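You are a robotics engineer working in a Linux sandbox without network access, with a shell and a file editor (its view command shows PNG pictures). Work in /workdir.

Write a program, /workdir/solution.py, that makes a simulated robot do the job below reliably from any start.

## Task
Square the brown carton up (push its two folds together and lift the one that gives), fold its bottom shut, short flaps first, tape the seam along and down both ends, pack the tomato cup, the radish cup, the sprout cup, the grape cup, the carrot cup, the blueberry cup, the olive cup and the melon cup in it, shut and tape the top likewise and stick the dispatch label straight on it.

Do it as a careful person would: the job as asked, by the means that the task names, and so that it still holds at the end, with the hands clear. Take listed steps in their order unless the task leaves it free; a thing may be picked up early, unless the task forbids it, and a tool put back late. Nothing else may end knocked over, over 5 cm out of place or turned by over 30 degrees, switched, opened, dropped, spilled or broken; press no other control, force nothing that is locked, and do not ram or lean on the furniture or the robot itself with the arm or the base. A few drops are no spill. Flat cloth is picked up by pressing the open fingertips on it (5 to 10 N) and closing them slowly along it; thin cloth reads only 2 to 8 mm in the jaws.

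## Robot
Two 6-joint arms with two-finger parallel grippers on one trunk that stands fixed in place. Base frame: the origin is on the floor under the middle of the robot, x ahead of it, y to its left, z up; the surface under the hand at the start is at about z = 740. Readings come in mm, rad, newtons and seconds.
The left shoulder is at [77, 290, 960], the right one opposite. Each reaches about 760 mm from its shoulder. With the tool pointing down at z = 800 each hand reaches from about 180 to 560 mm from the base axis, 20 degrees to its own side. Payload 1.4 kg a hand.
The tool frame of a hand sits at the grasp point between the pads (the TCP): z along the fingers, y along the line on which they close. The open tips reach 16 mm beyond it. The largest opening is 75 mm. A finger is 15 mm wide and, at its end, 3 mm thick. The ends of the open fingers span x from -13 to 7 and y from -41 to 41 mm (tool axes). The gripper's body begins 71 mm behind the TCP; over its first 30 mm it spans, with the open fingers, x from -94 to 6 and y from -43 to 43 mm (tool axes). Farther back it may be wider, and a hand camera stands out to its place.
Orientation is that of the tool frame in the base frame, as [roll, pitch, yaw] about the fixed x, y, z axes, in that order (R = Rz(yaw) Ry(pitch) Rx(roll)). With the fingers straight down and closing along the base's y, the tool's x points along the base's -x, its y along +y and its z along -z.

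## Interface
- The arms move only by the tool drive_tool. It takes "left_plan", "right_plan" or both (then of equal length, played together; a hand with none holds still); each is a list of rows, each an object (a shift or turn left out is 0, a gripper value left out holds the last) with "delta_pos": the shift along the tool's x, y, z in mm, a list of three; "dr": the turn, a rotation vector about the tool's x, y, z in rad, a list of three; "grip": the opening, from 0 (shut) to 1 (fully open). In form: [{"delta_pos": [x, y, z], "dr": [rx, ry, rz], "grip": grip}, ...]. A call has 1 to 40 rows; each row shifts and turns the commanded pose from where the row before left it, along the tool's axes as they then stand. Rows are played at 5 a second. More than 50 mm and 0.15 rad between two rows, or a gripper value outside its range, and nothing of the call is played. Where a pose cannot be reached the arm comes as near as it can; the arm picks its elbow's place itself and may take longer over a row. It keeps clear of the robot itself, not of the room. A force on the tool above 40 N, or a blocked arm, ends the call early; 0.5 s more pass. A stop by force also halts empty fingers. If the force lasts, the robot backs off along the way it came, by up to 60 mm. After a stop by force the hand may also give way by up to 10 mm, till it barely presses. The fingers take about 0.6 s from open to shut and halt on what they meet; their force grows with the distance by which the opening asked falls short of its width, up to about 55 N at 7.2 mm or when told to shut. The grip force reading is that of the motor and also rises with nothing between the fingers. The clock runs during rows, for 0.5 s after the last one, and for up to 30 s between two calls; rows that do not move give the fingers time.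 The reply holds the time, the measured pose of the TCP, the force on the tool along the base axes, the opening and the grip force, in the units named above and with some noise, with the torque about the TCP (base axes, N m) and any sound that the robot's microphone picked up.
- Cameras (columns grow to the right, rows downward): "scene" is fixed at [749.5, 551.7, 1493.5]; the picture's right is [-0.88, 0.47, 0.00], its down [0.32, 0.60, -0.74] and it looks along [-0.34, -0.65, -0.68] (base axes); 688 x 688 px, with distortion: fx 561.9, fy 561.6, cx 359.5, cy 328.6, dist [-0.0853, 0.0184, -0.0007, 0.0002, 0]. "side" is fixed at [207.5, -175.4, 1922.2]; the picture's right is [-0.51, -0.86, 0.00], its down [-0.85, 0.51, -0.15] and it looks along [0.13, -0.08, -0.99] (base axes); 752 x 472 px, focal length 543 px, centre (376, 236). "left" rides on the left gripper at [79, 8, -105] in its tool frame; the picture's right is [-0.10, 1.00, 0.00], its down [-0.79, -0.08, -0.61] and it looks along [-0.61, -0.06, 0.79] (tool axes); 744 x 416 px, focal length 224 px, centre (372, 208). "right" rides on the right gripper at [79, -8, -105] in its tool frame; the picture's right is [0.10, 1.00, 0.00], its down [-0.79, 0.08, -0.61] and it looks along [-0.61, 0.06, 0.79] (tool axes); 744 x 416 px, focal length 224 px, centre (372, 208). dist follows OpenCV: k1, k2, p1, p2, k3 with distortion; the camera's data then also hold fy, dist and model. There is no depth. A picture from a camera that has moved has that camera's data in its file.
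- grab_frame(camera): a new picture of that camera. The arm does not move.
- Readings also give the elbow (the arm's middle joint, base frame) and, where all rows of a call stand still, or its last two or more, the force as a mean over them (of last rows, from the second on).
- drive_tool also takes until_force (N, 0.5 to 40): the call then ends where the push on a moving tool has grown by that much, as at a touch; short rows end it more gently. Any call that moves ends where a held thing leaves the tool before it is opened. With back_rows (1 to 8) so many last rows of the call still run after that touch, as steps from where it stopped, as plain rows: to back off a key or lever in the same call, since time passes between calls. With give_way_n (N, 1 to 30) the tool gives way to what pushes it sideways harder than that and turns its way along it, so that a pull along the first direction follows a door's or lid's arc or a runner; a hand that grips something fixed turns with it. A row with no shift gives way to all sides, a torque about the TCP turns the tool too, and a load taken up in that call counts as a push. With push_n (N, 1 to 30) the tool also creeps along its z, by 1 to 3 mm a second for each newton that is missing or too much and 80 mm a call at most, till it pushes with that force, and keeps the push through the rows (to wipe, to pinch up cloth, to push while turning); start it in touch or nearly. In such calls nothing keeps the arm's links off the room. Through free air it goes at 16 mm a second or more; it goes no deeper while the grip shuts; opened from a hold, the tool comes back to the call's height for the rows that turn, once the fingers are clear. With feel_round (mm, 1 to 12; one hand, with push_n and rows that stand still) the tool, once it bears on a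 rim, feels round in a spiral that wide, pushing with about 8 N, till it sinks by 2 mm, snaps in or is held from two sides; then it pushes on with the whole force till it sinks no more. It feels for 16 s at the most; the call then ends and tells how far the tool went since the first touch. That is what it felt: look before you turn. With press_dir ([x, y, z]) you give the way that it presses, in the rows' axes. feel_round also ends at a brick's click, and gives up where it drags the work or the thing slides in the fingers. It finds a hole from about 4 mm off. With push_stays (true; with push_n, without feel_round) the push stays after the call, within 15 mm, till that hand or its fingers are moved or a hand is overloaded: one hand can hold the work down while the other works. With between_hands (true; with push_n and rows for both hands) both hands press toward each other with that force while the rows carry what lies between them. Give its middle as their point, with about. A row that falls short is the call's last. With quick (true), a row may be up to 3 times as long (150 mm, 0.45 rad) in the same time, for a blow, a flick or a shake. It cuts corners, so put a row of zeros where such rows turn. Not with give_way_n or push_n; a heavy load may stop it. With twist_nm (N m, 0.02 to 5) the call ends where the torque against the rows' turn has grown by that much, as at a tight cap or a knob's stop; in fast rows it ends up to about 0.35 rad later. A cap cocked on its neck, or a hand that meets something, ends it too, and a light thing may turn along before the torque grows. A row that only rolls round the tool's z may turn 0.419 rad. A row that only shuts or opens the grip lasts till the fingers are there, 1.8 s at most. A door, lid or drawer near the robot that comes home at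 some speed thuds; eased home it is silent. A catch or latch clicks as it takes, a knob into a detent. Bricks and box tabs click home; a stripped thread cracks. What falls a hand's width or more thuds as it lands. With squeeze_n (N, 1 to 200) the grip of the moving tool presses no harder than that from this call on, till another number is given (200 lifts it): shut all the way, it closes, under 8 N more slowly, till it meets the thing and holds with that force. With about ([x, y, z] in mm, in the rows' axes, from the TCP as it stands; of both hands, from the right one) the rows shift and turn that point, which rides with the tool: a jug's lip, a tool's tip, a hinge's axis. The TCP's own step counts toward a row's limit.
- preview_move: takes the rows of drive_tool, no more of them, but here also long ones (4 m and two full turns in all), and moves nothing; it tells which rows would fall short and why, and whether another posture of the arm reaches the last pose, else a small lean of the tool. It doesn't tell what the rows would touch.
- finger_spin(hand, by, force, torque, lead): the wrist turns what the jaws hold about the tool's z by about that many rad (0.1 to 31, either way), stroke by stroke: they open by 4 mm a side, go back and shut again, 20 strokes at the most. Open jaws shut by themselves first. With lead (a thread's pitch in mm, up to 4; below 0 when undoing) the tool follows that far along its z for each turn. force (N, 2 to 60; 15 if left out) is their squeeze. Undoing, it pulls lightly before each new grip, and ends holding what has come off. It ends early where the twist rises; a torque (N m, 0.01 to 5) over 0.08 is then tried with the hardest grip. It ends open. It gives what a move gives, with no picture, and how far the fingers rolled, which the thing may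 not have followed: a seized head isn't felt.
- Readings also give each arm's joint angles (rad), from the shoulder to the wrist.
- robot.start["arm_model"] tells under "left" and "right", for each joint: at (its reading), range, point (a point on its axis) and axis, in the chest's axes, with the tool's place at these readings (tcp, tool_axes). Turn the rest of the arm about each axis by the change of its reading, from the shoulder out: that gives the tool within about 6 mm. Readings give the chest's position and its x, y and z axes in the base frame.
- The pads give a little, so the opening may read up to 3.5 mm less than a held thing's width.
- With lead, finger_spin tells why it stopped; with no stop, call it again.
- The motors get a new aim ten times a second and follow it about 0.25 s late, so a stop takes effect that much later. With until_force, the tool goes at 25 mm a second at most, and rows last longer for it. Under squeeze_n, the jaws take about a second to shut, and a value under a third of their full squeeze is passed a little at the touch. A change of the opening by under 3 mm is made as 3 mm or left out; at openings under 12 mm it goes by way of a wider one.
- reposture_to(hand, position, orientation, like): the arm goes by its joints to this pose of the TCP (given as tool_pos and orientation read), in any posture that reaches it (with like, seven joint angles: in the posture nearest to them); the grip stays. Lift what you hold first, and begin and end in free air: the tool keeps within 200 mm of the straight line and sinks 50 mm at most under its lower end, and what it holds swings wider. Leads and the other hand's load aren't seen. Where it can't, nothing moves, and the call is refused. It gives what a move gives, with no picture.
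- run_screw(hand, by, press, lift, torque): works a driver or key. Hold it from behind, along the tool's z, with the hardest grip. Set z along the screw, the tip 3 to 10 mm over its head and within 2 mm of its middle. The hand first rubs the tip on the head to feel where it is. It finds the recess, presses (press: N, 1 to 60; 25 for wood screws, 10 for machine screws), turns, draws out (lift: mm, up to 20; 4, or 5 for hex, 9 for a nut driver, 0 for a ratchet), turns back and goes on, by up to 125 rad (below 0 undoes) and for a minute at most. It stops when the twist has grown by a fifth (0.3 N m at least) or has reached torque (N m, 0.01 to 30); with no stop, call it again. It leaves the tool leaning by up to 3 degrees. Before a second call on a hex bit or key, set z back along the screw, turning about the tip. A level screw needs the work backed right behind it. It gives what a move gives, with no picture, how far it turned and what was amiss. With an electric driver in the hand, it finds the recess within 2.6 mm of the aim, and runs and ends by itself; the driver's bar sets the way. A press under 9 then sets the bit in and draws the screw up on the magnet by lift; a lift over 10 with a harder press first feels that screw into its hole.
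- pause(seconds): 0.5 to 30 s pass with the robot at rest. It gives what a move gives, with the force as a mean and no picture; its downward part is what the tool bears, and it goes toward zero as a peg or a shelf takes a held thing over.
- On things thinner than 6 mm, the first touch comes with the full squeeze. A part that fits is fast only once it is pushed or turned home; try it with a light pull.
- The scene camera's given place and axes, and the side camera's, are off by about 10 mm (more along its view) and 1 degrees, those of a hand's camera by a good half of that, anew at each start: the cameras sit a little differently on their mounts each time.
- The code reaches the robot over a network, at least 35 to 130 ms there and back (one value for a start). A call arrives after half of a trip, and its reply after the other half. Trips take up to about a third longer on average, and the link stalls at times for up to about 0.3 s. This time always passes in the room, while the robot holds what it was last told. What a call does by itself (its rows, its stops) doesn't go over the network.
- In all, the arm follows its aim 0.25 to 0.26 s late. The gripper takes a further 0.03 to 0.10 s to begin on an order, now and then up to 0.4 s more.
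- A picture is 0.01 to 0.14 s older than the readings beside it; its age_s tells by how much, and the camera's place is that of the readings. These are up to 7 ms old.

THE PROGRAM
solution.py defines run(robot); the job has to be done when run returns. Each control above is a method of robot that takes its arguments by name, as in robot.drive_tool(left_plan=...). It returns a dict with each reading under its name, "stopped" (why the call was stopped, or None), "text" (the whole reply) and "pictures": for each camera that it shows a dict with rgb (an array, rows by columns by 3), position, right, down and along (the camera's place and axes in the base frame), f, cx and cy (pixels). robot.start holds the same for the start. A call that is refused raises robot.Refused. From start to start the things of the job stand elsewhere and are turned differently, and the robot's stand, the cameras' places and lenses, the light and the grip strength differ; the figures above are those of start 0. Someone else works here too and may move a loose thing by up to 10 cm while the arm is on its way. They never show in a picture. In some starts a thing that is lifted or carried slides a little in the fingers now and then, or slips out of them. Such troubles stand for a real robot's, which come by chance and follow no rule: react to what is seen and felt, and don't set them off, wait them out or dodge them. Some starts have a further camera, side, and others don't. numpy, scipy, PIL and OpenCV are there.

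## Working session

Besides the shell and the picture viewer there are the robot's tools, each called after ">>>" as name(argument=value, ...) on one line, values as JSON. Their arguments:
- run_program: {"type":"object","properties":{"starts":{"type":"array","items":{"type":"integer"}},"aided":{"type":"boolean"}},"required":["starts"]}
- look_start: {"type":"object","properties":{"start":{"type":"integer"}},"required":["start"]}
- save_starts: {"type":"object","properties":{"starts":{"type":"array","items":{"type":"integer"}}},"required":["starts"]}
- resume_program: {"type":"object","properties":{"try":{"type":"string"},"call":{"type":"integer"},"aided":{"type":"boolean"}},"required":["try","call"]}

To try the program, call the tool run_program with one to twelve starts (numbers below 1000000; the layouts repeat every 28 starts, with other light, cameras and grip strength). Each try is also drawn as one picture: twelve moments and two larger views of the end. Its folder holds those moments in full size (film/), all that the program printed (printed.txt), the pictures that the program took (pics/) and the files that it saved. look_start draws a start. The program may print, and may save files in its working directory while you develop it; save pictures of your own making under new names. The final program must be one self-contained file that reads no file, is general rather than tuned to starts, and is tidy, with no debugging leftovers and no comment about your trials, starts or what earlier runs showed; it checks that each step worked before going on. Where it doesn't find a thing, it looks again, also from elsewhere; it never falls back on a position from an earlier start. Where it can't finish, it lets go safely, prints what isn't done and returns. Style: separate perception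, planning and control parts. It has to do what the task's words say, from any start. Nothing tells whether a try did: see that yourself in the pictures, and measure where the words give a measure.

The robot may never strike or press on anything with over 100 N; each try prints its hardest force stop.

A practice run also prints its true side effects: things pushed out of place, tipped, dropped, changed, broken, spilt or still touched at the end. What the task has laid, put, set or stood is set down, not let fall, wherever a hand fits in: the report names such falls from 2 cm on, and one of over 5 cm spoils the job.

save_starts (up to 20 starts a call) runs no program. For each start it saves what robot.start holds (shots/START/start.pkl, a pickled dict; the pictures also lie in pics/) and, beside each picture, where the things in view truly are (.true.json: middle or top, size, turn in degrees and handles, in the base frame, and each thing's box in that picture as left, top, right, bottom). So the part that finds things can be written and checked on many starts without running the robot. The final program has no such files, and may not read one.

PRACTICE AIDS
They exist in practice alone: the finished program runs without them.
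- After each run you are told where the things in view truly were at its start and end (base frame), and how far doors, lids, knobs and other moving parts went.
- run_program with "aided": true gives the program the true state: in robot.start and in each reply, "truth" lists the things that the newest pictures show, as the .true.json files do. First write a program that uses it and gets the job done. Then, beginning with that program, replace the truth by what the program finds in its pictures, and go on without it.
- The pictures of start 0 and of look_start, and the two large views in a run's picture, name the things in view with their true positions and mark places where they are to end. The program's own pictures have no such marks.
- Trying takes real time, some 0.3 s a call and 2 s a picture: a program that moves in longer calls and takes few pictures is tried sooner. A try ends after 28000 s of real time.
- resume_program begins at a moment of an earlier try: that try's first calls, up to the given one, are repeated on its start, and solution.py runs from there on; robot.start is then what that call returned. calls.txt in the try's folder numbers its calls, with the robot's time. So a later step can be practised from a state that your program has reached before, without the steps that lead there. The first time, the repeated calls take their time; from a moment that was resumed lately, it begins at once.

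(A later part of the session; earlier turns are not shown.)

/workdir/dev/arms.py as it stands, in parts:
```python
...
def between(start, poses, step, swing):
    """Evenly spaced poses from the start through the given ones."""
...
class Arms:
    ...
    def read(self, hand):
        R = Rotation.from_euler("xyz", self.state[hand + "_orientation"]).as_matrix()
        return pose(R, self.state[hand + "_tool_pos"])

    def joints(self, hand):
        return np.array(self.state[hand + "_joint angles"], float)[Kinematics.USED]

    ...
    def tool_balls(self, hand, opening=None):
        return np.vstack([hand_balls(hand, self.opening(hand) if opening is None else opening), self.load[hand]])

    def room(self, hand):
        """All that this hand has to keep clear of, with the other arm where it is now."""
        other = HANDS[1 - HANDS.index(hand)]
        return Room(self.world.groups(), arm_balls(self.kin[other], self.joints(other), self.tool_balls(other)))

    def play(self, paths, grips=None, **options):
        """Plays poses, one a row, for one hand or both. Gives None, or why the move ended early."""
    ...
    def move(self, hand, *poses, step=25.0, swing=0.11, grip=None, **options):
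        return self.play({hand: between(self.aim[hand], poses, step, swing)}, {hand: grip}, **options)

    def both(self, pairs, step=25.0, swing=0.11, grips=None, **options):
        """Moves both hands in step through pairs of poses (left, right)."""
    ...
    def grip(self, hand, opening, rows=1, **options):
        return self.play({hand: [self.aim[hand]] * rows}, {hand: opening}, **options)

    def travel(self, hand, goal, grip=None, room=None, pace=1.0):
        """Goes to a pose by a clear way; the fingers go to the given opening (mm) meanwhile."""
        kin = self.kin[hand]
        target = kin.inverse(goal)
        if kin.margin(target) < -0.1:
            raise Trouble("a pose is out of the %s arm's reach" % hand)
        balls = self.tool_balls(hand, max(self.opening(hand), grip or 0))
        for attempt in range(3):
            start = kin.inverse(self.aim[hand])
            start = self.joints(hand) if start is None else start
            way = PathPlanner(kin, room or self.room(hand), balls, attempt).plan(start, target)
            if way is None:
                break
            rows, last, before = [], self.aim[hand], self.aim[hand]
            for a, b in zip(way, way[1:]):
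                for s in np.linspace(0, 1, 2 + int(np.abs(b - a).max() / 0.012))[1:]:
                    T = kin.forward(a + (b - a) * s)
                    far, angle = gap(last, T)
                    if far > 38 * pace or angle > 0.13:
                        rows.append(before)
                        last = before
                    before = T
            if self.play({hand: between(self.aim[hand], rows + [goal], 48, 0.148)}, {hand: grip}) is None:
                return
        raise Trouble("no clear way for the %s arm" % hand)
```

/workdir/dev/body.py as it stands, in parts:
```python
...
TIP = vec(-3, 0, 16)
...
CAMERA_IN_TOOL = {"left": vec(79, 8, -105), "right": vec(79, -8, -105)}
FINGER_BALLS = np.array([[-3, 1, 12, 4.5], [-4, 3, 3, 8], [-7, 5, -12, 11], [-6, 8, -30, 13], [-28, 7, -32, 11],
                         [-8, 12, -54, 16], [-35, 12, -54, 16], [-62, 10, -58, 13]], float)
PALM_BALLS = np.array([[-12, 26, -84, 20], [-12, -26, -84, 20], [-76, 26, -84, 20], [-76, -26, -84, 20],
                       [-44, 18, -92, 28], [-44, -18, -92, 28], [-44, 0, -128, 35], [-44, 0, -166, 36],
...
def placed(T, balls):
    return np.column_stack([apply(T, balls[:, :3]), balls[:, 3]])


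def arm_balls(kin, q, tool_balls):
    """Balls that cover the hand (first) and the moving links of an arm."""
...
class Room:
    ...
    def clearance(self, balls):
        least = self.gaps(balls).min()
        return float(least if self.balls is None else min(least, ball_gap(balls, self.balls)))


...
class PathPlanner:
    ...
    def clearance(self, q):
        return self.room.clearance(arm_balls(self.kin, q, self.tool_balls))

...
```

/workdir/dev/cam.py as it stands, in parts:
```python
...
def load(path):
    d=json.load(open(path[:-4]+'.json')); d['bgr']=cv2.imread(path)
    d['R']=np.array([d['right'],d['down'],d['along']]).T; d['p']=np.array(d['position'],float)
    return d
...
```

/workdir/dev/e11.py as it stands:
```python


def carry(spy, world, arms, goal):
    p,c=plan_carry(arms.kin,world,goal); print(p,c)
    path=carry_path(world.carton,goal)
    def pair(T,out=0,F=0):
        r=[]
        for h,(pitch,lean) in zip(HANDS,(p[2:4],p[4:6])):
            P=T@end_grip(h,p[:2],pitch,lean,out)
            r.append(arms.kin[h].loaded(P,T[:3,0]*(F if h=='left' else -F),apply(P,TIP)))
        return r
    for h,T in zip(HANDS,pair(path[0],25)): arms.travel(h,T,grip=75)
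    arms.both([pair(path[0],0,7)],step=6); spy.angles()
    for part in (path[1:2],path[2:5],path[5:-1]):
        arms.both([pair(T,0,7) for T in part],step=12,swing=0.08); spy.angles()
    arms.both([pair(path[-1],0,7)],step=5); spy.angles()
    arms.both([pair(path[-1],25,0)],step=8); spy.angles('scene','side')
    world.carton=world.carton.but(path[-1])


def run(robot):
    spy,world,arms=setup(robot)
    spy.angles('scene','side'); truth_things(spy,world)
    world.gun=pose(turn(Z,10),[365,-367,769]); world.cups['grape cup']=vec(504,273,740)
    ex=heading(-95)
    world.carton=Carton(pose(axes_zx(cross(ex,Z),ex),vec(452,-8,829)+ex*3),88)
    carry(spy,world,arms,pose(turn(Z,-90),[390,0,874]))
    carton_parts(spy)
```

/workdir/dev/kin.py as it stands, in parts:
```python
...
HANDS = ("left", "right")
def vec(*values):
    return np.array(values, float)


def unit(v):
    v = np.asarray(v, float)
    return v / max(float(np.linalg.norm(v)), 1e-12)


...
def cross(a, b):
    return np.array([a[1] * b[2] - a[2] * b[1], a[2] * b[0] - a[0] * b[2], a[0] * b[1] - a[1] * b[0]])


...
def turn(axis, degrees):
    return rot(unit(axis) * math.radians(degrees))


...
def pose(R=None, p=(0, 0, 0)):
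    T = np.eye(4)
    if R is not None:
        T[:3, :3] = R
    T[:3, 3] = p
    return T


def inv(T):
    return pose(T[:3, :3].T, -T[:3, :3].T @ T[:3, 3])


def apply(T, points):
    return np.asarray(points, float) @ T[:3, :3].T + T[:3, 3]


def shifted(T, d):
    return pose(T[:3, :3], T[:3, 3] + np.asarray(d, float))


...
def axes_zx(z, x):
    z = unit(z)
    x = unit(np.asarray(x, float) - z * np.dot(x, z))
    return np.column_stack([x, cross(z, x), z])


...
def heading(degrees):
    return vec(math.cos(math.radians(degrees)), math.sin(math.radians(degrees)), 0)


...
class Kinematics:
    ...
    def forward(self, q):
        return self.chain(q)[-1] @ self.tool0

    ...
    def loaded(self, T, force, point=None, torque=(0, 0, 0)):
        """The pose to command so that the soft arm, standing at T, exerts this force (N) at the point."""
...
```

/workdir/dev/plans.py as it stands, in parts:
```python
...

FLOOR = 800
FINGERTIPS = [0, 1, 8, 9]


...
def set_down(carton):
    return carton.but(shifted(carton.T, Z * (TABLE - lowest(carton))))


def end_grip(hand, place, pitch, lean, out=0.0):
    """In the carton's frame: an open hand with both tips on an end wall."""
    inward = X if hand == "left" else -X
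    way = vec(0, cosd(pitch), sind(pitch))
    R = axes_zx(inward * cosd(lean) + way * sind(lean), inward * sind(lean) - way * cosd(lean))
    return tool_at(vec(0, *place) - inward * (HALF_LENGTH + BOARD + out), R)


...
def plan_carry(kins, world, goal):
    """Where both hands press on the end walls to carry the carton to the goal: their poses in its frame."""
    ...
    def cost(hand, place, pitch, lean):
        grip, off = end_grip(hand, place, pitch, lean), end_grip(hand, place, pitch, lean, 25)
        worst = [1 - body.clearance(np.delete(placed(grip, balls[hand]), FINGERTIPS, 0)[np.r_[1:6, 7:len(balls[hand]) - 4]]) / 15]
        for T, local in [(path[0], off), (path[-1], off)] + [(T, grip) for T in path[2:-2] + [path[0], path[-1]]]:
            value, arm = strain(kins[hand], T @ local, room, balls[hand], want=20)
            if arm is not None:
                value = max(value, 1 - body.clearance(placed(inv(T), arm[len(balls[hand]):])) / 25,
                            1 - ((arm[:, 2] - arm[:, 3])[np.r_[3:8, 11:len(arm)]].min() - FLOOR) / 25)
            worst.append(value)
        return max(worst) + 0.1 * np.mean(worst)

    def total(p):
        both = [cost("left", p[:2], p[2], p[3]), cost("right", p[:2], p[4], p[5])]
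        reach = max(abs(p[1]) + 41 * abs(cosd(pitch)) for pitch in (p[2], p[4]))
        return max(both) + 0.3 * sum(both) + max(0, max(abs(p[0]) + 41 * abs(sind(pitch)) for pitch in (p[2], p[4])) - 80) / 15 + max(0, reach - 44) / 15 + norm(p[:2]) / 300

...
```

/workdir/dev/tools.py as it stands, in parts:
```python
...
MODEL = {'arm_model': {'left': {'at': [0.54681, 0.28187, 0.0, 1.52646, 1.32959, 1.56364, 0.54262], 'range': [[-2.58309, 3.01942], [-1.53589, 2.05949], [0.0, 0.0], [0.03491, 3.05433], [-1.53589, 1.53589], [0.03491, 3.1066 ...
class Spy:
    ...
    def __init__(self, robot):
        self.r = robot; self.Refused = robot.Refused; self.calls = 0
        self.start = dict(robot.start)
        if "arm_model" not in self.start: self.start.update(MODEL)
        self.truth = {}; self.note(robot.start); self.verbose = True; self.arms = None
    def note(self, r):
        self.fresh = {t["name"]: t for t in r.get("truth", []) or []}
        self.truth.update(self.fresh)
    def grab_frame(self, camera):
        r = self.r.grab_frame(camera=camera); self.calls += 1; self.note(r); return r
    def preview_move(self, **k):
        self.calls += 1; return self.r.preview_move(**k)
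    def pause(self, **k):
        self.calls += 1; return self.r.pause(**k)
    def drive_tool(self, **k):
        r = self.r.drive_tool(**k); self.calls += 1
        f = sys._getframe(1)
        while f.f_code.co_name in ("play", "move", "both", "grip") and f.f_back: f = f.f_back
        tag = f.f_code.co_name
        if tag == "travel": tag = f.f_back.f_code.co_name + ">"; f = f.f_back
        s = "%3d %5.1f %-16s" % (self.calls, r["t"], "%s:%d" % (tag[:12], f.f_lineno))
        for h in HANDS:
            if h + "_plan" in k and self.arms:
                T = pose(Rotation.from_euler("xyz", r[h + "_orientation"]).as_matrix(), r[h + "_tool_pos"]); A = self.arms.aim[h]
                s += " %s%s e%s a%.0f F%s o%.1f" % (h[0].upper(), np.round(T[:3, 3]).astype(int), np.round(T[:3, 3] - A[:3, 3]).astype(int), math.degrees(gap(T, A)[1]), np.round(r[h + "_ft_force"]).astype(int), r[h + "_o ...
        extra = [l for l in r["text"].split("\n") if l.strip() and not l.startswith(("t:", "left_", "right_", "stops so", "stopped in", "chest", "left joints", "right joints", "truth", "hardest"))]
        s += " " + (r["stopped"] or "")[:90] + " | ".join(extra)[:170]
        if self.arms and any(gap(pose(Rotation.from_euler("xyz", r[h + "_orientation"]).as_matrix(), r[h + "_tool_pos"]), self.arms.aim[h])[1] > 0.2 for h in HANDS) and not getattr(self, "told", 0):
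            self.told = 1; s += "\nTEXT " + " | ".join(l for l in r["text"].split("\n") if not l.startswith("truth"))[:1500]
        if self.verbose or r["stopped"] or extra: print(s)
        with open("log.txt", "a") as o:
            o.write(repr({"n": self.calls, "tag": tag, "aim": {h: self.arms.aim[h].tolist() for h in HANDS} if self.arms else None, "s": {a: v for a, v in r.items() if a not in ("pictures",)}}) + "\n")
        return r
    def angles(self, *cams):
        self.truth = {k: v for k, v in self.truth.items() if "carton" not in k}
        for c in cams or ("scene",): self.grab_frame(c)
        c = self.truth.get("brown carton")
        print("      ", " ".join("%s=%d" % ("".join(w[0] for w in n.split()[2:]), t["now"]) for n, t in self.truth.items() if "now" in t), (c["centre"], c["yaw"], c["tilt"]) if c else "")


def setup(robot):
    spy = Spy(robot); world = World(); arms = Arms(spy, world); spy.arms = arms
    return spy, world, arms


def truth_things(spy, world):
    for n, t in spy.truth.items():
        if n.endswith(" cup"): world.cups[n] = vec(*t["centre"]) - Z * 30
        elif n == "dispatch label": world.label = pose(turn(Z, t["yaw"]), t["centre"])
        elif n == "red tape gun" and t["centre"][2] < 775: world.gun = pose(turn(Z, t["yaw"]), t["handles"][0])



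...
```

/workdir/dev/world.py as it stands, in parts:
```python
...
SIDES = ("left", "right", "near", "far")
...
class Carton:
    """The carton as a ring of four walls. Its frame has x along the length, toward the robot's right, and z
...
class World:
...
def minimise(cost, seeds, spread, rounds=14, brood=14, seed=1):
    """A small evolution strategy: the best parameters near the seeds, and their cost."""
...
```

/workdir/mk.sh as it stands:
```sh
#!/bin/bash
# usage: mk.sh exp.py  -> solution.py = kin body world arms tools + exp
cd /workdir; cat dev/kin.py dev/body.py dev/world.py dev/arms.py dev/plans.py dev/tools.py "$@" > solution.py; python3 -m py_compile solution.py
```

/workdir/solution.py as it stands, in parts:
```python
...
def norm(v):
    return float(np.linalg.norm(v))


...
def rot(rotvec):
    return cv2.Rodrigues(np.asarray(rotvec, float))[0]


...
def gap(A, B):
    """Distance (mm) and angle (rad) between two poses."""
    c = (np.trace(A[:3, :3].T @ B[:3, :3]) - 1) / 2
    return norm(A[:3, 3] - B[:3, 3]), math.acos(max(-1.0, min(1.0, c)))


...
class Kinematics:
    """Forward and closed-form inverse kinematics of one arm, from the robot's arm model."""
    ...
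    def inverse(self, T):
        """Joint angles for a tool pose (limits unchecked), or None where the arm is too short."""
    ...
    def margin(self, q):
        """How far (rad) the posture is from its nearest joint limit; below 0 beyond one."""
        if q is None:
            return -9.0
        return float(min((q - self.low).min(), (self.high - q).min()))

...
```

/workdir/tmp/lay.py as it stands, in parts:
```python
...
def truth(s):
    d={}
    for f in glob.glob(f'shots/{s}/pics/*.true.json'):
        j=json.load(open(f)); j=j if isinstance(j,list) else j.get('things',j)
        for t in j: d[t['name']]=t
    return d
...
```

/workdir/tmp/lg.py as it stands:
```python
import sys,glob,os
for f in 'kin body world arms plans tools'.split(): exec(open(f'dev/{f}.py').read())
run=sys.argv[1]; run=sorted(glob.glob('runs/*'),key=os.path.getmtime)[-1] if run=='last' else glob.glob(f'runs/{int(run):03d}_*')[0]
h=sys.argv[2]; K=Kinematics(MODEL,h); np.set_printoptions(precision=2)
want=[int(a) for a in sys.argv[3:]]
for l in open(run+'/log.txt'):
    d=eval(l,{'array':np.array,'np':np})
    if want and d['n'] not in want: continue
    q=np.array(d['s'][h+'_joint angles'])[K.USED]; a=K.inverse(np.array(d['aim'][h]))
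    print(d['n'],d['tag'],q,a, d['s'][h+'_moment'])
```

```bash
cd /workdir; cat >> dev/tools.py <<'E'


def down(p, yaw=0, tilt=0):
    return pose(turn(Z, yaw) @ turn(Y, -tilt) @ axes_zx(-Z, -X), p)


def move_cup(spy, world, arms, hand, name, to, yaw=0):
    p = world.cups[name]
    arms.travel(hand, down(p + Z * 110, yaw), grip=75)
    arms.move(hand, down(p + Z * 42, yaw), step=15)
    arms.grip(hand, 0, squeeze_n=12); del world.cups[name]
    arms.move(hand, down(p + Z * 140, yaw), down(vec(*to, 880), yaw), down(vec(*to, 783), yaw), step=20)
    arms.grip(hand, 75); arms.move(hand, down(vec(*to, 870), yaw)); world.cups[name] = vec(*to, 740)
E
cat > dev/e12.py <<'E'


def run(robot):
    spy,world,arms=setup(robot)
    spy.angles('scene','side'); truth_things(spy,world)
    world.gun=pose(turn(Z,10),[365,-367,769]); world.cups['grape cup']=vec(504,273,740)
    ex=heading(-95)
    world.carton=Carton(pose(axes_zx(cross(ex,Z),ex),vec(452,-8,829)+ex*3),88)
    move_cup(spy,world,arms,'left','grape cup',(470,500),20)
    move_cup(spy,world,arms,'left','tomato cup',(330,480),20)
    spy.angles()
    # pictures of the left hand
    R=axes_zx(unit(vec(0,1,-0.45)),vec(0,0.45,1))
    arms.travel('right',pose(R,[400,-70,1060]),grip=75)
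    for k,T in enumerate((down(vec(400,120,990),0),down(vec(400,120,990),-90),down(vec(400,120,990),90))):
        arms.travel('left',T,grip=75); spy.grab_frame('right')
    T0=world.carton.T
    def pair(s,pitch,lean,out=0,F=0,dz=0):
        r=[]
        for h in HANDS:
            P=shifted(T0@end_grip(h,(s,0),pitch,lean,out),Z*dz)
            r.append(arms.kin[h].loaded(P,T0[:3,0]*(F if h=='left' else -F),apply(P,TIP)))
        return r
    for s,pitch,lean,o in ((20,-112,40,75),(20,-112,25,75),(20,-112,30,0)):
        print(s,pitch,lean,o)
        for h,T in zip(HANDS,pair(s,pitch,lean,25)): arms.travel(h,T,grip=o)
        arms.both([pair(s,pitch,lean,0,7)],step=6)
        arms.both([pair(s,pitch,lean,0,7,25)],step=6); spy.angles()
        arms.both([pair(s,pitch,lean,0,7,0),pair(s,pitch,lean,25)],step=8)
E
./mk.sh dev/e12.py
```

```text
(no output)
```

>>> resume_program(try="028_start11", call=51, aided=true)

```text
start 11: the program crashed; ended at 97 s after 19 calls; force stops 0; side effects: none; picture: runs/031_start11/film.png
truly, at the start (base frame, mm): brown carton middle [435.0, 65.0, 742.0], turned -90.0 degrees; tomato cup middle [408.0, 251.0, 770.0], turned 72.0 degrees; brown carton inside top [393.0, 65.0, 828.0], turned -90.0 degrees; radish cup middle [323.0, -532.0, 770.0], turned 174.0 degrees; sprout cup middle [404.0, 373.0, 770.0], turned 97.0 degrees; grape cup middle [504.0, 273.0, 770.0], turned 157.0 degrees; carrot cup middle [660.0, 352.0, 770.0], turned 110.0 degrees; blueberry cup middle [569.0, 384.0, 770.0], turned 164.0 degrees; olive cup middle [620.0, 210.0, 770.0], turned -94.0 degrees; melon cup middle [778.0, 278.0, 770.0], turned -145.0 degrees; dispatch label middle [510.0, -475.0, 815.0], turned -90.0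 degrees; brown carton back bottom flap middle [344.0, -105.0, 752.0], turned to 0.0 degrees (shut 90.0, open 0.0); brown carton front bottom flap middle [344.0, 65.0, 742.0], turned to 0.0 degrees (shut 90.0, open 0.0); brown carton left bottom flap middle [348.0, 105.0, 749.0], turned to 0.0 degrees (shut 90.0, open 0.0); brown carton back wall middle [435.0, -105.0, 752.0], turned to 178.0 degrees (shut 90.0, open 0.0); brown carton left wall middle [435.0, 105.0, 749.0], turned to 2.0 degrees (shut 90.0, open 0.0)
truly, at the end (base frame, mm): brown carton middle [456.0, 3.0, 742.0], turned -93.0 degrees; tomato cup middle [343.0, 474.0, 770.0], turned 81.0 degrees; radish cup middle [323.0, -532.0, 770.0], turned 174.0 degrees; sprout cup middle [418.0, 387.0, 770.0], turned 101.0 degrees; grape cup middle [473.0, 492.0, 770.0], turned 155.0 degrees; carrot cup middle [660.0, 352.0, 770.0], turned 110.0 degrees; blueberry cup middle [569.0, 384.0, 770.0], turned 164.0 degrees; olive cup middle [620.0, 210.0, 770.0], turned -94.0 degrees; melon cup middle [778.0, 278.0, 770.0], turned -145.0 degrees; dispatch label middle [510.0, -475.0, 815.0], turned -90.0 degrees; brown carton back wall middle [455.0, -15.0, 915.0], turned to 95.9 degrees (shut 90.0, open 0.0); brown carton back bottom flap middle [364.0, -10.0, 915.0], turned to 0.0 degrees (shut 90.0, open 0.0); brown carton left bottom flap middle [374.0, 125.0, 828.0], turned to 0.0 degrees (shut 90.0, open 0.0); brown carton left wall middle [462.0, 121.0, 828.0], turned to 84.1 degrees (shut 90.0, open 0.0); brown carton back top flap middle [546.0, -19.0, 915.0], turned to 0.0 degrees (shut 90.0, open 0.0); brown carton left top flap middle [549.0, 115.0, 828.0], turned to 1.2 degrees (shut 90.0, open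 0.0)
truly, parts that move: brown carton back bottom flap turns from 90 (shut) to 0 (open) degrees: 0 at the start, 0 to 0 on the way, 0 at the end; brown carton front bottom flap turns from 90 (shut) to 0 (open) degrees: 0 at the start, 0 to 0.5 on the way, 0.5 at the end; brown carton left bottom flap turns from 90 (shut) to 0 (open) degrees: 0 at the start, 0 to 0 on the way, 0 at the end; brown carton back wall turns from 90 (shut) to 0 (open) degrees: 178 at the start, 92.3 to 178 on the way, 95.9 at the end; brown carton left wall turns from 90 (shut) to 0 (open) degrees: 2 at the start, 2 to 87.7 on the way, 84.1 at the end; brown carton right wall turns from 90 (shut) to 0 (open) degrees: 87.7 at the start, 84.1 to 87.7 on the way, 84.1 at the end; brown carton right bottom flap turns from 90 (shut) to 0 (open) degrees: -0 at the start, -0 to -0 on the way, -0 at the end; brown carton right top flap turns from 90 (shut) to 0 (open) degrees: 0.1 at the start, 0.1 to 0.2 on the way, 0.2 at the end
       rw=87 rbf=0 rtf=0 lw=87 lbf=0 ([452.0, -8.0, 742.0], -95.0, 0)
  3  61.9 move_cup>:746    L[501 273 849] e[-3  0 -1] a0 F[-11   0   0] o75.1 
  4  63.6 move_cup:747     L[502 274 780] e[-2  2 -2] a0 F[-9  0  1] o75.1 
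  5  66.5 move_cup:748     L[503 275 779] e[-1  2 -3] a0 F[-6  0  1] o50.6 
  6  71.6 move_cup:749     L[470 502 785] e[0 2 2] a1 F[0 0 2] o51.5 
  7  72.7 move_cup:750     L[468 500 782] e[-2  0  0] a1 F[6 4 0] o75.1 
  8  74.1 move_cup:750     L[469 500 870] e[-1  0  0] a1 F[-10  -5  -1] o75.1 
  9  75.9 move_cup>:746    L[361 319 848] e[-3 -1 -2] a1 F[ 5  0 -2] o75.1 
 10  77.5 move_cup:747     L[353 320 786] e[-11   0   4] a2 F[-2 -1 10] o75.1 
 11  80.4 move_cup:748     L[353 320 785] e[-11   0   3] a2 F[-5  1  5] o52.0 
 12  84.8 move_cup:749     L[329 482 787] e[-1  2  4] a1 F[5 2 6] o52.0 
 13  85.9 move_cup:750     L[328 481 785] e[-2  1  2] a1 F[0 0 2] o75.1 
 14  87.4 move_cup:750     L[328 480 868] e[-2  0 -2] a1 F[ 1  0 -2] o75.1 
       rw=87 rbf=0 rtf=0 bw=92 fbf=0 ([452.0, -8.0, 742.0], -95.0, 0)
 16  91.8 run>:764         R[ 400  -71 1060] e[ 0 -1  0] a0 F[ 6 -1  1] o74.3 
 17  94.9 run>:766         L[419 127 982] e[19  7 -8] a4 F[-6  2 -5] o75.1 left hand out of reach, approached as far as the arm can: row 12 (row 12: joint 4 at its end (1 is at the shoulder); short by 17.0 mm and 0.017 rad)
 18  95.7 run>:766         L[414 127 981] e[14  7 -9] a3 F[ 6 -2  2] o75.1 left hand out of reach, approached as far as the arm can: row 1 (row 1: joint 4 at its end (1 is at the shoulder); short by 19.0 mm and 0.07 rad)
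 19  96.5 run>:766         L[412 126 981] e[12  6 -9] a3 F[-2  2 -4] o75.1 left hand out of reach, approached as far as the arm can: row 1 (row 1: joint 4 at its end (1 is at the shoulder); short by 16.0 mm and 0.052 rad)
Traceback (most recent call last):
  File "solution.py", line 766, in run
    arms.travel('left',T,grip=75); spy.grab_frame('right')
    ~~~~~~~~~~~^^^^^^^^^^^^^^^^^^
  File "solution.py", line 610, in travel
    raise Trouble("no clear way for the %s arm" % hand)
<run_path>.Trouble: no clear way for the left arm
```

```bash
cd /workdir; cat > dev/fake.py <<'E'
"""python3 dev/fake.py RUN CALL  (or: start N) - dry run of solution.py on an ideal arm"""
import sys,glob,os,pickle,runpy,numpy as np
sys.path.insert(0,'tmp')
G={'__name__':'sol'}; exec(compile(open('solution.py').read(),'solution.py','exec'),G); globals().update({k:v for k,v in G.items() if k not in('__name__','run')})
from lay import truth
class Fake:
    class Refused(Exception): pass
    dry=True
    def __init__(self,state,tr):
        self.start=dict(state,truth=tr); self.s={k:v for k,v in state.items() if k!='pictures'}; self.tr=tr
        self.kin={h:Kinematics(state if 'arm_model' in state else MODEL,h) for h in HANDS}
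        self.T={h:pose(Rotation.from_euler('xyz',state[h+'_orientation']).as_matrix(),state[h+'_tool_pos']) for h in HANDS}
    def grab_frame(self,camera): return dict(self.s,truth=self.tr,pictures={camera:None})
    def pause(self,**k): return dict(self.s)
    def drive_tool(self,**k):
        txt=''
        for h in HANDS:
            m=9
            for r in k.get(h+'_plan',[]):
                assert norm(r['delta_pos'])<=50 and norm(r['dr'])<=0.15
                self.T[h]=self.T[h]@pose(rot(r['dr']),r['delta_pos']); q=self.kin[h].inverse(self.T[h]); m=min(m,self.kin[h].margin(q))
                if 'grip' in r: self.s[h+'_opening']=r['grip']*75
                if q is not None: self.s[h+'_joint angles']=np.insert(q,2,0).tolist()
            if m<0.08: txt+=f'!! {h} margin {m:.2f} q={np.round(q,2).tolist() if q is not None else None}\n'
            self.s[h+'_tool_pos']=self.T[h][:3,3].tolist(); self.s[h+'_orientation']=Rotation.from_matrix(self.T[h][:3,:3]).as_euler('xyz').tolist(); self.s[h+'_ft_force']=[0,0,0]
            self.s['t']+=0.25+0.2*len(k.get(h+'_plan',[]))/(1+('left_plan' in k and 'right_plan' in k))
        self.s.update(text=txt,stopped=None); return dict(self.s)
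if sys.argv[1]=='start':
    st=pickle.load(open(f'shots/{sys.argv[2]}/start.pkl','rb')); tr=list(truth(int(sys.argv[2])).values())
else:
    run=glob.glob(f'runs/{int(sys.argv[1]):03d}_*')[0]; t=float(open(run+'/calls.txt').read().split('\n')[int(sys.argv[2])-1].split()[1])
    L=[eval(l,{'array':np.array,'np':np}) for l in open(run+'/log.txt')]
    st=[d['s'] for d in L if 's' in d and d['s']['t']<=t+0.06][-1]
    tr=[d['truth'] for d in L if 'truth' in d and d['t']<=t+0.06]
    tr=tr[-1] if tr else list(truth(int(run.split('start')[1])).values())
os.makedirs('tmp/dry',exist_ok=True); os.chdir('tmp/dry'); open('log.txt','w').close()
G['run'](Fake(st,tr))
E
python3 - <<'E'
s=open('dev/tools.py').read()
s=s.replace('''self.note(r); return r
    def preview''','''self.note(r)
        with open("log.txt", "a") as o: o.write(repr({"t": r["t"], "truth": list(self.truth.values()), "n": -1}) + "\\n")
        return r
    def preview''').replace("self.verbose = True;","self.dry = hasattr(robot, 'dry'); self.verbose = not self.dry;")
s=s.replace('''        print("      ", " ".join("%s=%d"''','''        if not self.dry: print("      ", " ".join("%s=%d"''')
s=s.replace('(r["stopped"] or "")[:90] + " | ".join(extra)[:170]','(r["stopped"] or "")[:70] + " | ".join(extra)[:130]')
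s=s[:s.index('        if self.arms and any(gap')]+s[s.index('        if self.verbose or r["stopped"]'):]
open('dev/tools.py','w').write(s)
s=open('dev/arms.py').read()
s=s.replace("kin.margin(target) < -0.1","kin.margin(target) < 0")
s=s.replace('''        for attempt in range(3):
''','''        for attempt in range(2):
''')
s=s.replace('''            if self.play({hand: between(self.aim[hand], rows + [goal], 48, 0.148)}, {hand: grip}) is None:
                return
''','''            why = self.play({hand: between(self.aim[hand], rows + [goal], 48, 0.148)}, {hand: grip})
            far, angle = gap(self.read(hand), goal)
            if why is None and far < 14 and angle < 0.07:
                return
            self.aim[hand] = self.read(hand)
''')
open('dev/arms.py','w').write(s)
s=open('dev/e12.py').read()
s=s.replace("""    move_cup(spy,world,arms,'left','grape cup',(470,500),20)
    move_cup(spy,world,arms,'left','tomato cup',(330,480),20)
""","""    world.cups={'a':vec(343,474,740),'b':vec(418,387,740),'c':vec(473,492,740),'d':vec(620,210,740),'e':vec(569,384,740)}
""").replace("vec(400,120,990)","vec(360,150,985)").replace("[400,-70,1060]","[360,-40,1060]")
open('dev/e12.py','w').write(s)
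E
sed -i "s/for l in open(run+'\/log.txt'):/for l in open(run+'\/log.txt'):\n    if l.startswith(\"{'t'\"): continue/" tmp/lg.py
./mk.sh dev/e12.py; sed -n 64,68p runs/031_start11/calls.txt; python3 dev/fake.py 31 66
```

```text
64 85.9 s drive_tool
65 87.4 s drive_tool
66 87.7 s grab_frame
67 91.8 s drive_tool
68 94.9 s drive_toolTraceback (most recent call last):
  File "/workdir/dev/fake.py", line 37, in <module>
    G['run'](Fake(st,tr))
    ~~~~~~~~^^^^^^^^^^^^^
  File "solution.py", line 766, in run
    arms.travel('right',pose(R,[360,-40,1060]),grip=75)
    ~~~~~~~~~~~^^^^^^^^^^^^^^^^^^^^^^^^^^^^^^^^^^^^^^^^
  File "solution.py", line 591, in travel
    raise Trouble("a pose is out of the %s arm's reach" % hand)
sol.Trouble: a pose is out of the right arm's reach
```

```bash
cd /workdir; cat >> dev/plans.py <<'E'


def camera_mount(hand):
    side = 1 if hand == "left" else -1
    return pose(axes_zx([-0.61, -0.06 * side, 0.79], [-0.10 * side, 1, 0]), CAMERA_IN_TOOL[hand])


def plan_view(kin, hand, room, tool_balls, points, eye, near=None, seed=1):
    """A tool pose from which the hand's camera, about at `eye`, has the points in the free part of its picture."""
    points, mount = np.atleast_2d(points), camera_mount(hand)
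    span = norm(eye - points.mean(0))

    def cost(q):
        balls = arm_balls(kin, q, tool_balls)
        camera = kin.forward(q) @ mount
        local = apply(inv(camera), points)
        u, v = (local[:, :2] / np.maximum(local[:, 2:], 20)).T
        outside = max(0, np.abs(u).max() - 1.3) + max(0, v.max() + 0.2) + max(0, -0.8 - v.min())
        tight = max(0, 1 - kin.margin(q) / 0.25) + 2 * max(0, 1 - room.clearance(balls) / 45)
        away = 0 if near is None else 0.04 * norm(q - near)
        return 3 * outside + 2 * tight + norm(camera[:3, 3] - eye) / span + 0.1 * abs(u.mean()) + away

    seeds = [kin.q0] + ([] if near is None else [near])
    look = unit(points.mean(0) - eye)
    for roll in range(0, 360, 30):
        R = turn(look, roll) @ axes_zx(look, cross(look, vec(0.3, 0.5, 0.8))) @ turn(X, -25)
        q = kin.inverse(pose(R, eye) @ inv(mount))
        if q is not None:
            seeds.append(np.clip(q, kin.low + 0.2, kin.high - 0.2))
    q, value = minimise(cost, seeds, [0.2] * 6, rounds=30, seed=seed)
    return kin.forward(q), value
E
cat >> dev/tools.py <<'E'


def peek(spy, arms, hand, points, eye):
    T, c = plan_view(arms.kin[hand], hand, arms.room(hand), arms.tool_balls(hand), np.array(points, float), vec(*eye), arms.joints(hand))
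    if spy.dry: print("view", hand, round(c, 2), (T @ camera_mount(hand))[:3, 3])
    arms.travel(hand, T); return spy.grab_frame(hand)
E
python3 - <<'E'
s=open('dev/e12.py').read()
a=s.index("    R=axes_zx(unit"); b=s.index("    T0=world")
s=s[:a]+"""    arms.grip('right',0); arms.move('right',shifted(arms.aim['right'],vec(0,-30,60)))
    P=vec(370,230,930); arms.travel('left',down(P),grip=75)
    peek(spy,arms,'right',[P-Z*20,P+Z*120],(400,20,1020))
    for yaw in (-90,90):
        arms.travel('left',down(P+vec(0,0,10),yaw),grip=75); spy.grab_frame('right')
    arms.grip('left',0); spy.grab_frame('right')
"""+s[b:]
open('dev/e12.py','w').write(s)
E
./mk.sh dev/e12.py; python3 dev/fake.py 31 66
```

```text
view right 0.08 [ 400.   20. 1020.]
20 -112 40 75
20 -112 25 75
20 -112 30 0
```

>>> resume_program(try="031_start11", call=66, aided=true)

```text
start 11: the program crashed; ended at 88 s after 1 calls; force stops 0; side effects: cup carton right top is still touched; picture: runs/032_start11/film.png
truly, at the start (base frame, mm): brown carton middle [435.0, 65.0, 742.0], turned -90.0 degrees; tomato cup middle [408.0, 251.0, 770.0], turned 72.0 degrees; brown carton inside top [393.0, 65.0, 828.0], turned -90.0 degrees; radish cup middle [323.0, -532.0, 770.0], turned 174.0 degrees; sprout cup middle [404.0, 373.0, 770.0], turned 97.0 degrees; grape cup middle [504.0, 273.0, 770.0], turned 157.0 degrees; carrot cup middle [660.0, 352.0, 770.0], turned 110.0 degrees; blueberry cup middle [569.0, 384.0, 770.0], turned 164.0 degrees; olive cup middle [620.0, 210.0, 770.0], turned -94.0 degrees; melon cup middle [778.0, 278.0, 770.0], turned -145.0 degrees; dispatch label middle [510.0, -475.0, 815.0], turned -90.0 degrees; brown carton back bottom flap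 middle [344.0, -105.0, 752.0], turned to 0.0 degrees (shut 90.0, open 0.0); brown carton front bottom flap middle [344.0, 65.0, 742.0], turned to 0.0 degrees (shut 90.0, open 0.0); brown carton left bottom flap middle [348.0, 105.0, 749.0], turned to 0.0 degrees (shut 90.0, open 0.0); brown carton back wall middle [435.0, -105.0, 752.0], turned to 178.0 degrees (shut 90.0, open 0.0); brown carton left wall middle [435.0, 105.0, 749.0], turned to 2.0 degrees (shut 90.0, open 0.0)
truly, at the end (base frame, mm): brown carton middle [452.0, -8.0, 742.0], turned -95.0 degrees; tomato cup middle [346.0, 475.0, 770.0], turned 82.0 degrees; radish cup middle [323.0, -532.0, 770.0], turned 174.0 degrees; sprout cup middle [414.0, 380.0, 770.0], turned 100.0 degrees; grape cup middle [475.0, 489.0, 770.0], turned 155.0 degrees; carrot cup middle [660.0, 352.0, 770.0], turned 110.0 degrees; blueberry cup middle [569.0, 384.0, 770.0], turned 164.0 degrees; olive cup middle [620.0, 210.0, 770.0], turned -94.0 degrees; melon cup middle [778.0, 278.0, 770.0], turned -145.0 degrees; dispatch label middle [510.0, -475.0, 815.0], turned -90.0 degrees; brown carton right wall middle [442.0, -138.0, 829.0], turned to 87.6 degrees (shut 90.0, open 0.0); brown carton right bottom flap middle [355.0, -131.0, 828.0], turned to -0.0 degrees (shut 90.0, open 0.0); brown carton right top flap middle [529.0, -145.0, 828.0], turned to 0.1 degrees (shut 90.0, open 0.0); red tape gun middle [454.0, -341.0, 769.0], turned 10.0 degrees; brown carton back wall middle [452.0, -15.0, 915.0], turned to 92.4 degrees (shut 90.0, open 0.0); brown carton front bottom flap middle [361.0, -1.0, 742.0], turned to 0.5 degrees (shut 90.0, open 0.0)
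truly, parts that move: brown carton back bottom flap turns from 90 (shut) to 0 (open) degrees: 0 at the start, 0 to 0 on the way, 0 at the end; brown carton front bottom flap turns from 90 (shut) to 0 (open) degrees: 0 at the start, 0 to 0.5 on the way, 0.5 at the end; brown carton left bottom flap turns from 90 (shut) to 0 (open) degrees: 0 at the start, 0 to 0 on the way, 0 at the end; brown carton back wall turns from 90 (shut) to 0 (open) degrees: 178 at the start, 92.3 to 178 on the way, 92.4 at the end; brown carton left wall turns from 90 (shut) to 0 (open) degrees: 2 at the start, 2 to 87.7 on the way, 87.7 at the end; brown carton right wall turns from 90 (shut) to 0 (open) degrees: 87.7 at the start, 87.6 to 87.7 on the way, 87.6 at the end; brown carton right bottom flap turns from 90 (shut) to 0 (open) degrees: -0 at the start, -0 to -0 on the way, -0 at the end; brown carton right top flap turns from 90 (shut) to 0 (open) degrees: 0.1 at the start, 0.1 to 0.1 on the way, 0.1 at the end
Traceback (most recent call last):
  File "solution.py", line 795, in run
    spy.angles('scene','side'); truth_things(spy,world)
    ~~~~~~~~~~^^^^^^^^^^^^^^^^
  File "solution.py", line 751, in angles
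    for c in cams or ("scene",): self.grab_frame(c)
                                 ~~~~~~~~~~~~~~~^^^
  File "solution.py", line 726, in grab_frame
    with open("log.txt", "a") as o: o.write(repr({"t": r["t"], "truth": list(self.truth.values()), "n": -1}) + "\n")
                                                       ~^^^^^
KeyError: 't'
```

```bash
cd /workdir; sed -i 's/repr({"t": r\["t"\], "truth"/repr({"t": self.arms.state["t"] if self.arms else 0, "truth"/' dev/tools.py; ./mk.sh dev/e12.py; python3 dev/fake.py 31 66
```

```text
view right 0.08 [ 400.   20. 1020.]
20 -112 40 75
20 -112 25 75
20 -112 30 0
```

>>> resume_program(try="031_start11", call=66, aided=true)

```text
start 11: the program ran to its end; ended at 147 s after 34 calls; force stops 0; side effects: none; picture: runs/033_start11/film.png
truly, at the start (base frame, mm): brown carton middle [435.0, 65.0, 742.0], turned -90.0 degrees; tomato cup middle [408.0, 251.0, 770.0], turned 72.0 degrees; brown carton inside top [393.0, 65.0, 828.0], turned -90.0 degrees; radish cup middle [323.0, -532.0, 770.0], turned 174.0 degrees; sprout cup middle [404.0, 373.0, 770.0], turned 97.0 degrees; grape cup middle [504.0, 273.0, 770.0], turned 157.0 degrees; carrot cup middle [660.0, 352.0, 770.0], turned 110.0 degrees; blueberry cup middle [569.0, 384.0, 770.0], turned 164.0 degrees; olive cup middle [620.0, 210.0, 770.0], turned -94.0 degrees; melon cup middle [778.0, 278.0, 770.0], turned -145.0 degrees; dispatch label middle [510.0, -475.0, 815.0], turned -90.0 degrees; brown carton back bottom flap middle [344.0, -105.0, 752.0], turned to 0.0 degrees (shut 90.0, open 0.0); brown carton front bottom flap middle [344.0, 65.0, 742.0], turned to 0.0 degrees (shut 90.0, open 0.0); brown carton left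 bottom flap middle [348.0, 105.0, 749.0], turned to 0.0 degrees (shut 90.0, open 0.0); brown carton back wall middle [435.0, -105.0, 752.0], turned to 178.0 degrees (shut 90.0, open 0.0); brown carton left wall middle [435.0, 105.0, 749.0], turned to 2.0 degrees (shut 90.0, open 0.0)
truly, at the end (base frame, mm): brown carton middle [473.0, -11.0, 742.0], turned -94.0 degrees; tomato cup middle [346.0, 475.0, 770.0], turned 82.0 degrees; radish cup middle [323.0, -532.0, 770.0], turned 174.0 degrees; sprout cup middle [414.0, 380.0, 770.0], turned 100.0 degrees; grape cup middle [475.0, 489.0, 770.0], turned 155.0 degrees; carrot cup middle [660.0, 352.0, 770.0], turned 110.0 degrees; blueberry cup middle [569.0, 384.0, 770.0], turned 164.0 degrees; olive cup middle [620.0, 210.0, 770.0], turned -94.0 degrees; melon cup middle [778.0, 278.0, 770.0], turned -145.0 degrees; dispatch label middle [510.0, -475.0, 815.0], turned -90.0 degrees; brown carton right wall middle [463.0, -145.0, 828.0], turned to 85.2 degrees (shut 90.0, open 0.0); brown carton left wall middle [482.0, 108.0, 829.0], turned to 85.2 degrees (shut 90.0, open 0.0); brown carton right bottom flap middle [375.0, -138.0, 828.0], turned to -0.0 degrees (shut 90.0, open 0.0); brown carton left bottom flap middle [395.0, 115.0, 829.0], turned to 0.0 degrees (shut 90.0, open 0.0); brown carton right top flap middle [550.0, -151.0, 828.0], turned to 0.1 degrees (shut 90.0, open 0.0); brown carton left top flap middle [569.0, 101.0, 828.0], turned to 1.2 degrees (shut 90.0, open 0.0)
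truly, parts that move: brown carton back bottom flap turns from 90 (shut) to 0 (open) degrees: 0 at the start, 0 to 0 on the way, 0 at the end; brown carton front bottom flap turns from 90 (shut) to 0 (open) degrees: 0 at the start, 0 to 0.5 on the way, 0.5 at the end; brown carton left bottom flap turns from 90 (shut) to 0 (open) degrees: 0 at the start, 0 to 0 on the way, 0 at the end; brown carton back wall turns from 90 (shut) to 0 (open) degrees: 178 at the start, 85.9 to 178 on the way, 94.6 at the end; brown carton left wall turns from 90 (shut) to 0 (open) degrees: 2 at the start, 2 to 94.1 on the way, 85.2 at the end; brown carton right wall turns from 90 (shut) to 0 (open) degrees: 87.6 at the start, 84.1 to 87.6 on the way, 85.2 at the end; brown carton right bottom flap turns from 90 (shut) to 0 (open) degrees: -0 at the start, -0 to -0 on the way, -0 at the end; brown carton right top flap turns from 90 (shut) to 0 (open) degrees: 0.1 at the start, 0.1 to 0.1 on the way, 0.1 at the end
view right 0.12 [ 395.7   18.4 1021.3]
20 -112 40 75
20 -112 25 75
20 -112 30 0
```

```bash
cd /workdir; sed -i "s/hasattr(robot, 'dry')/type(robot).__name__ == 'Fake'/" dev/tools.py; python3 - <<'E'
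for f in 'kin body world arms plans tools'.split(): exec(open(f'dev/{f}.py').read())
for l in open('runs/033_start11/log.txt'):
    d=eval(l,{'array':np.array,'np':np})
    if 'truth' in d:
        t={x['name']:x for x in d['truth']}; c=t.get('brown carton'); print('    ',c and (c['centre'],c['yaw'],c['tilt'])); continue
    if d['n']<14: continue
    s=d['s']; print(d['n'],*[f"{np.round(s[h+'_tool_pos'])} e{np.round(s[h+'_tool_pos']-np.array(d['aim'][h])[:3,3])} F{np.round(s[h+'_ft_force'])}" for h in HANDS])
E
python3 mont.py 33 right 2 1.2 : 190,0,560,260
```

```text
     ([452.0, -8.0, 742.0], -95.0, 0)
     ([452.0, -8.0, 742.0], -95.0, 0)
     ([452.0, -8.0, 742.0], -95.0, 0)
     ([452.0, -8.0, 742.0], -95.0, 0)
     ([452.0, -8.0, 742.0], -95.0, 0)
     ([452.0, -8.0, 742.0], -95.0, 0)
15 [370. 230. 941.] e[-0.  0.  1.] F[-1.  0.  0.] [ 328.  134. 1032.] e[-5.  1.  1.] F[-0.  0. -1.]
     ([452.0, -8.0, 742.0], -95.0, 0)
17 [453. 155. 855.] e[-1.  1.  1.] F[ 0. -0.  2.] [ 328.  134. 1032.] e[-5.  1.  1.] F[ 1.  1. -0.]
18 [453. 155. 855.] e[-2.  1.  1.] F[ 1. -0.  1.] [ 425. -173.  857.] e[-1.  1.  3.] F[ 0. -1. -1.]
19 [453. 132. 857.] e[10. 10.  1.] F[-3. 14.  4.] [ 429. -151.  857.] e[  9. -10.   1.] F[  0. -14.  -1.]
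20 [454. 131. 877.] e[11.  9. -4.] F[ 4. 12. -6.] [ 431. -151.  878.] e[ 11. -10.  -4.] F[  2. -12.  -7.]
     ([461.0, -7.0, 761.0], -95.0, 1)
22 [454. 154. 855.] e[-0.  0.  1.] F[0. 0. 2.] [ 425. -172.  854.] e[-1.  1.  1.] F[-1.  2. -2.]
23 [458. 158. 854.] e[0. 2. 2.] F[-4.  0.  3.] [ 425. -173.  854.] e[-1.  1.  0.] F[ 0.  1. -3.]
24 [458. 158. 854.] e[0. 2. 2.] F[-3. -0.  3.] [ 428. -176.  854.] e[-1.  1.  2.] F[-0.  0.  4.]
25 [453. 134. 855.] e[3. 7. 1.] F[-2. 14.  2.] [ 430. -153.  855.] e[ 4. -6.  1.] F[ -0. -13.   2.]
26 [455. 134. 877.] e[ 5.  7. -2.] F[ 3. 10. -5.] [ 432. -154.  876.] e[ 6. -6. -3.] F[  1. -11.  -5.]
     ([468.0, -4.0, 762.0], -93.0, 0)
28 [458. 158. 853.] e[0. 1. 0.] F[ 4. -1. -6.] [ 426. -175.  853.] e[-3.  2.  0.] F[-0.  3. -3.]
29 [456. 157. 853.] e[-0.  2.  0.] F[-2. -1. -0.] [ 426. -175.  853.] e[-2.  2.  0.] F[-1.  3. -2.]
30 [456. 157. 854.] e[-0.  2.  1.] F[ 4. -1. -4.] [ 426. -176.  854.] e[-2.  0.  1.] F[-2. -1.  3.]
31 [455. 134. 852.] e[ 7.  8. -2.] F[ 2. 13. -2.] [ 429. -153.  856.] e[ 5. -7.  1.] F[ -4. -13.   5.]
32 [455. 133. 878.] e[ 8.  8. -2.] F[ 2. 10. -4.] [ 430. -152.  875.] e[ 7. -7. -5.] F[  2. -10.  -6.]
     ([473.0, -10.0, 764.0], -94.0, 3)
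34 [456. 156. 853.] e[-0.  1. -0.] F[-2. -0.  4.] [ 426. -176.  853.] e[-1.  0. -0.] F[0. 0. 4.]
runs/033_start11 4 (624, 888, 3)
```

View /workdir/tmp/m.png

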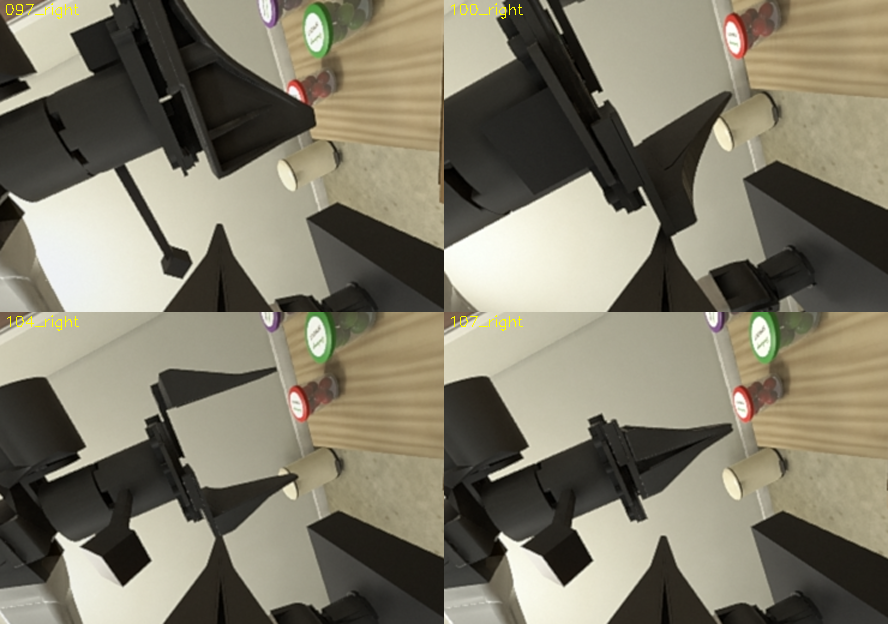

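```bash
cd /workdir; python3 - <<'E'
s=open('dev/body.py').read()
a=s.index('FINGER_BALLS ='); b=s.index('PALM_BALLS')
s=s[:a]+'''FINGER_BALLS = np.array([[-3, 1, 12, 4.5], [-5, 2, 3, 9], [-5, 4, -12, 11], [-24, 3, -14, 9], [-6, 8, -32, 13],
                         [-27, 7, -34, 12], [-48, 5, -36, 10], [-6, 15, -58, 16], [-34, 15, -58, 16],
                         [-60, 14, -58, 16], [-83, 14, -62, 16]], float)
FINGERTIPS = [0, 1, len(FINGER_BALLS), len(FINGER_BALLS) + 1]
FINGER_ENDS = [k + n for n in (0, len(FINGER_BALLS)) for k in range(4)]
FINGERS = list(range(2 * len(FINGER_BALLS)))
'''+s[b:]
open('dev/body.py','w').write(s)
s=open('dev/plans.py').read()
s=s.replace("FINGERTIPS = [0, 1, 8, 9]\n","")
s=s.replace("np.delete(placed(grip, balls[hand]), FINGERTIPS, 0)[np.r_[1:6, 7:len(balls[hand]) - 4]]) / 15]","np.delete(placed(grip, balls[hand]), FINGER_ENDS, 0)) / 15]")
s=s.replace("(arm[:, 2] - arm[:, 3])[np.r_[3:8, 11:len(arm)]].min()","np.delete(arm[:, 2] - arm[:, 3], FINGER_ENDS).min()")
s=s.replace("(p[2], p[4])) - 80) / 15","(p[2], p[4])) - 64) / 8")
open('dev/plans.py','w').write(s)
E
cat > tmp/t.py <<'E'
for f in 'kin body world arms plans tools'.split(): exec(open(f'dev/{f}.py').read())
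import time
kins={h:Kinematics(MODEL,h) for h in HANDS}
w=World()
up=lambda x,z:pose(turn(Z,-90),[x,0,z])
shut=dict.fromkeys(SIDES,90.)
for FLOOR in (790,740):
 for name,d,lower in (('1fw',-90,None),('3fw',90,shut)):
  for x0,x1 in ((380,380),(420,380),(460,400)):
   if name=='1fw': w.carton=set_down(Carton(up(x0,0)@pose(turn(X,90)))); goal=up(x1,0)
   else: w.carton=set_down(Carton(up(x0,0)@pose(turn(X,d)),lower=shut)); goal=up(x1,0)
   p,c=plan_carry(kins,w,goal); print(FLOOR,name,x0,x1,p,np.round(c,2).tolist())
E
python3 tmp/t.py
```

```text
790 1fw 380 380 [  28.7   -0.6 -121.4   44.8 -121.4   45.3] [0.76, 0.75]
790 1fw 420 380 [  27.3   -3.4 -121.9   46.3 -120.8   47.3] [0.75, 0.74]
790 1fw 460 400 [  27.4    8.4 -119.    45.2 -118.1   44.8] [0.84, 0.88]
790 3fw 380 380 [  -7.    -0.  -121.5   76.1 -121.3   76. ] [1.16, 1.18]
790 3fw 420 380 [  15.8   24.4 -115.7   63.2 -116.3   64.1] [0.76, 0.71]
790 3fw 460 400 [  24.3   28.7 -112.    64.5 -111.7   71.3] [0.62, 0.71]
740 1fw 380 380 [  12.5   -5.  -118.3   25.2 -117.4   25.2] [0.13, 0.14]
740 1fw 420 380 [  12.3   -4.7 -114.9   29.9 -115.    30. ] [0.02, 0.02]
740 1fw 460 400 [  12.1  -11.  -113.3   29.2 -110.1   29.7] [-0.01, -0.01]
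740 3fw 380 380 [  -0.1   19.2 -126.9   43.2 -124.6   42.7] [0.29, 0.3]
740 3fw 420 380 [  21.9   21.7 -119.5   41.7 -120.5   42.4] [0.05, 0.08]
740 3fw 460 400 [   3.    25.3 -117.6   39.6 -117.8   39.4] [0.02, 0.01]
```

```bash
cd /workdir; sed -i 's/^FLOOR = 800/FLOOR = 745/' dev/plans.py; python3 - <<'E'
s=open('dev/e11.py').read()
s=s.replace("; world.cups['grape cup']=vec(504,273,740)","\n    world.cups={'a':vec(343,474,740),'b':vec(418,387,740),'c':vec(473,492,740),'d':vec(620,210,740),'e':vec(569,384,740)}")
s=s.replace(",0,7)",",0,5)").replace("    for h,T in zip(HANDS,pair(path[0],25))","    arms.move('right',shifted(arms.aim['right'],vec(0,-25,50)))\n    for h,T in zip(HANDS,pair(path[0],25))")
open('dev/e11.py','w').write(s)
E
./mk.sh dev/e11.py; python3 dev/fake.py 31 66 | head
```

```text
[  16.2   20.3 -111.4   36.8 -115.8   34.5] [np.float64(0.1544700523610751), np.float64(0.4049749287844769)]
     {'centre': [435.0, 65.0, 742.0], 'yaw': -90.0, 'tilt': 0}
     inside {'top': [393.0, 65.0, 828.0], 'yaw': -90.0}
     back bottom flap {'centre': [344.0, -105.0, 752.0], 'now': 0.0}
     front bottom flap {'centre': [344.0, 65.0, 742.0], 'now': 0.0}
     left bottom flap {'centre': [348.0, 105.0, 749.0], 'now': 0.0}
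     back wall {'centre': [435.0, -105.0, 752.0], 'now': 178.0}
     left wall {'centre': [435.0, 105.0, 749.0], 'now': 2.0}
```

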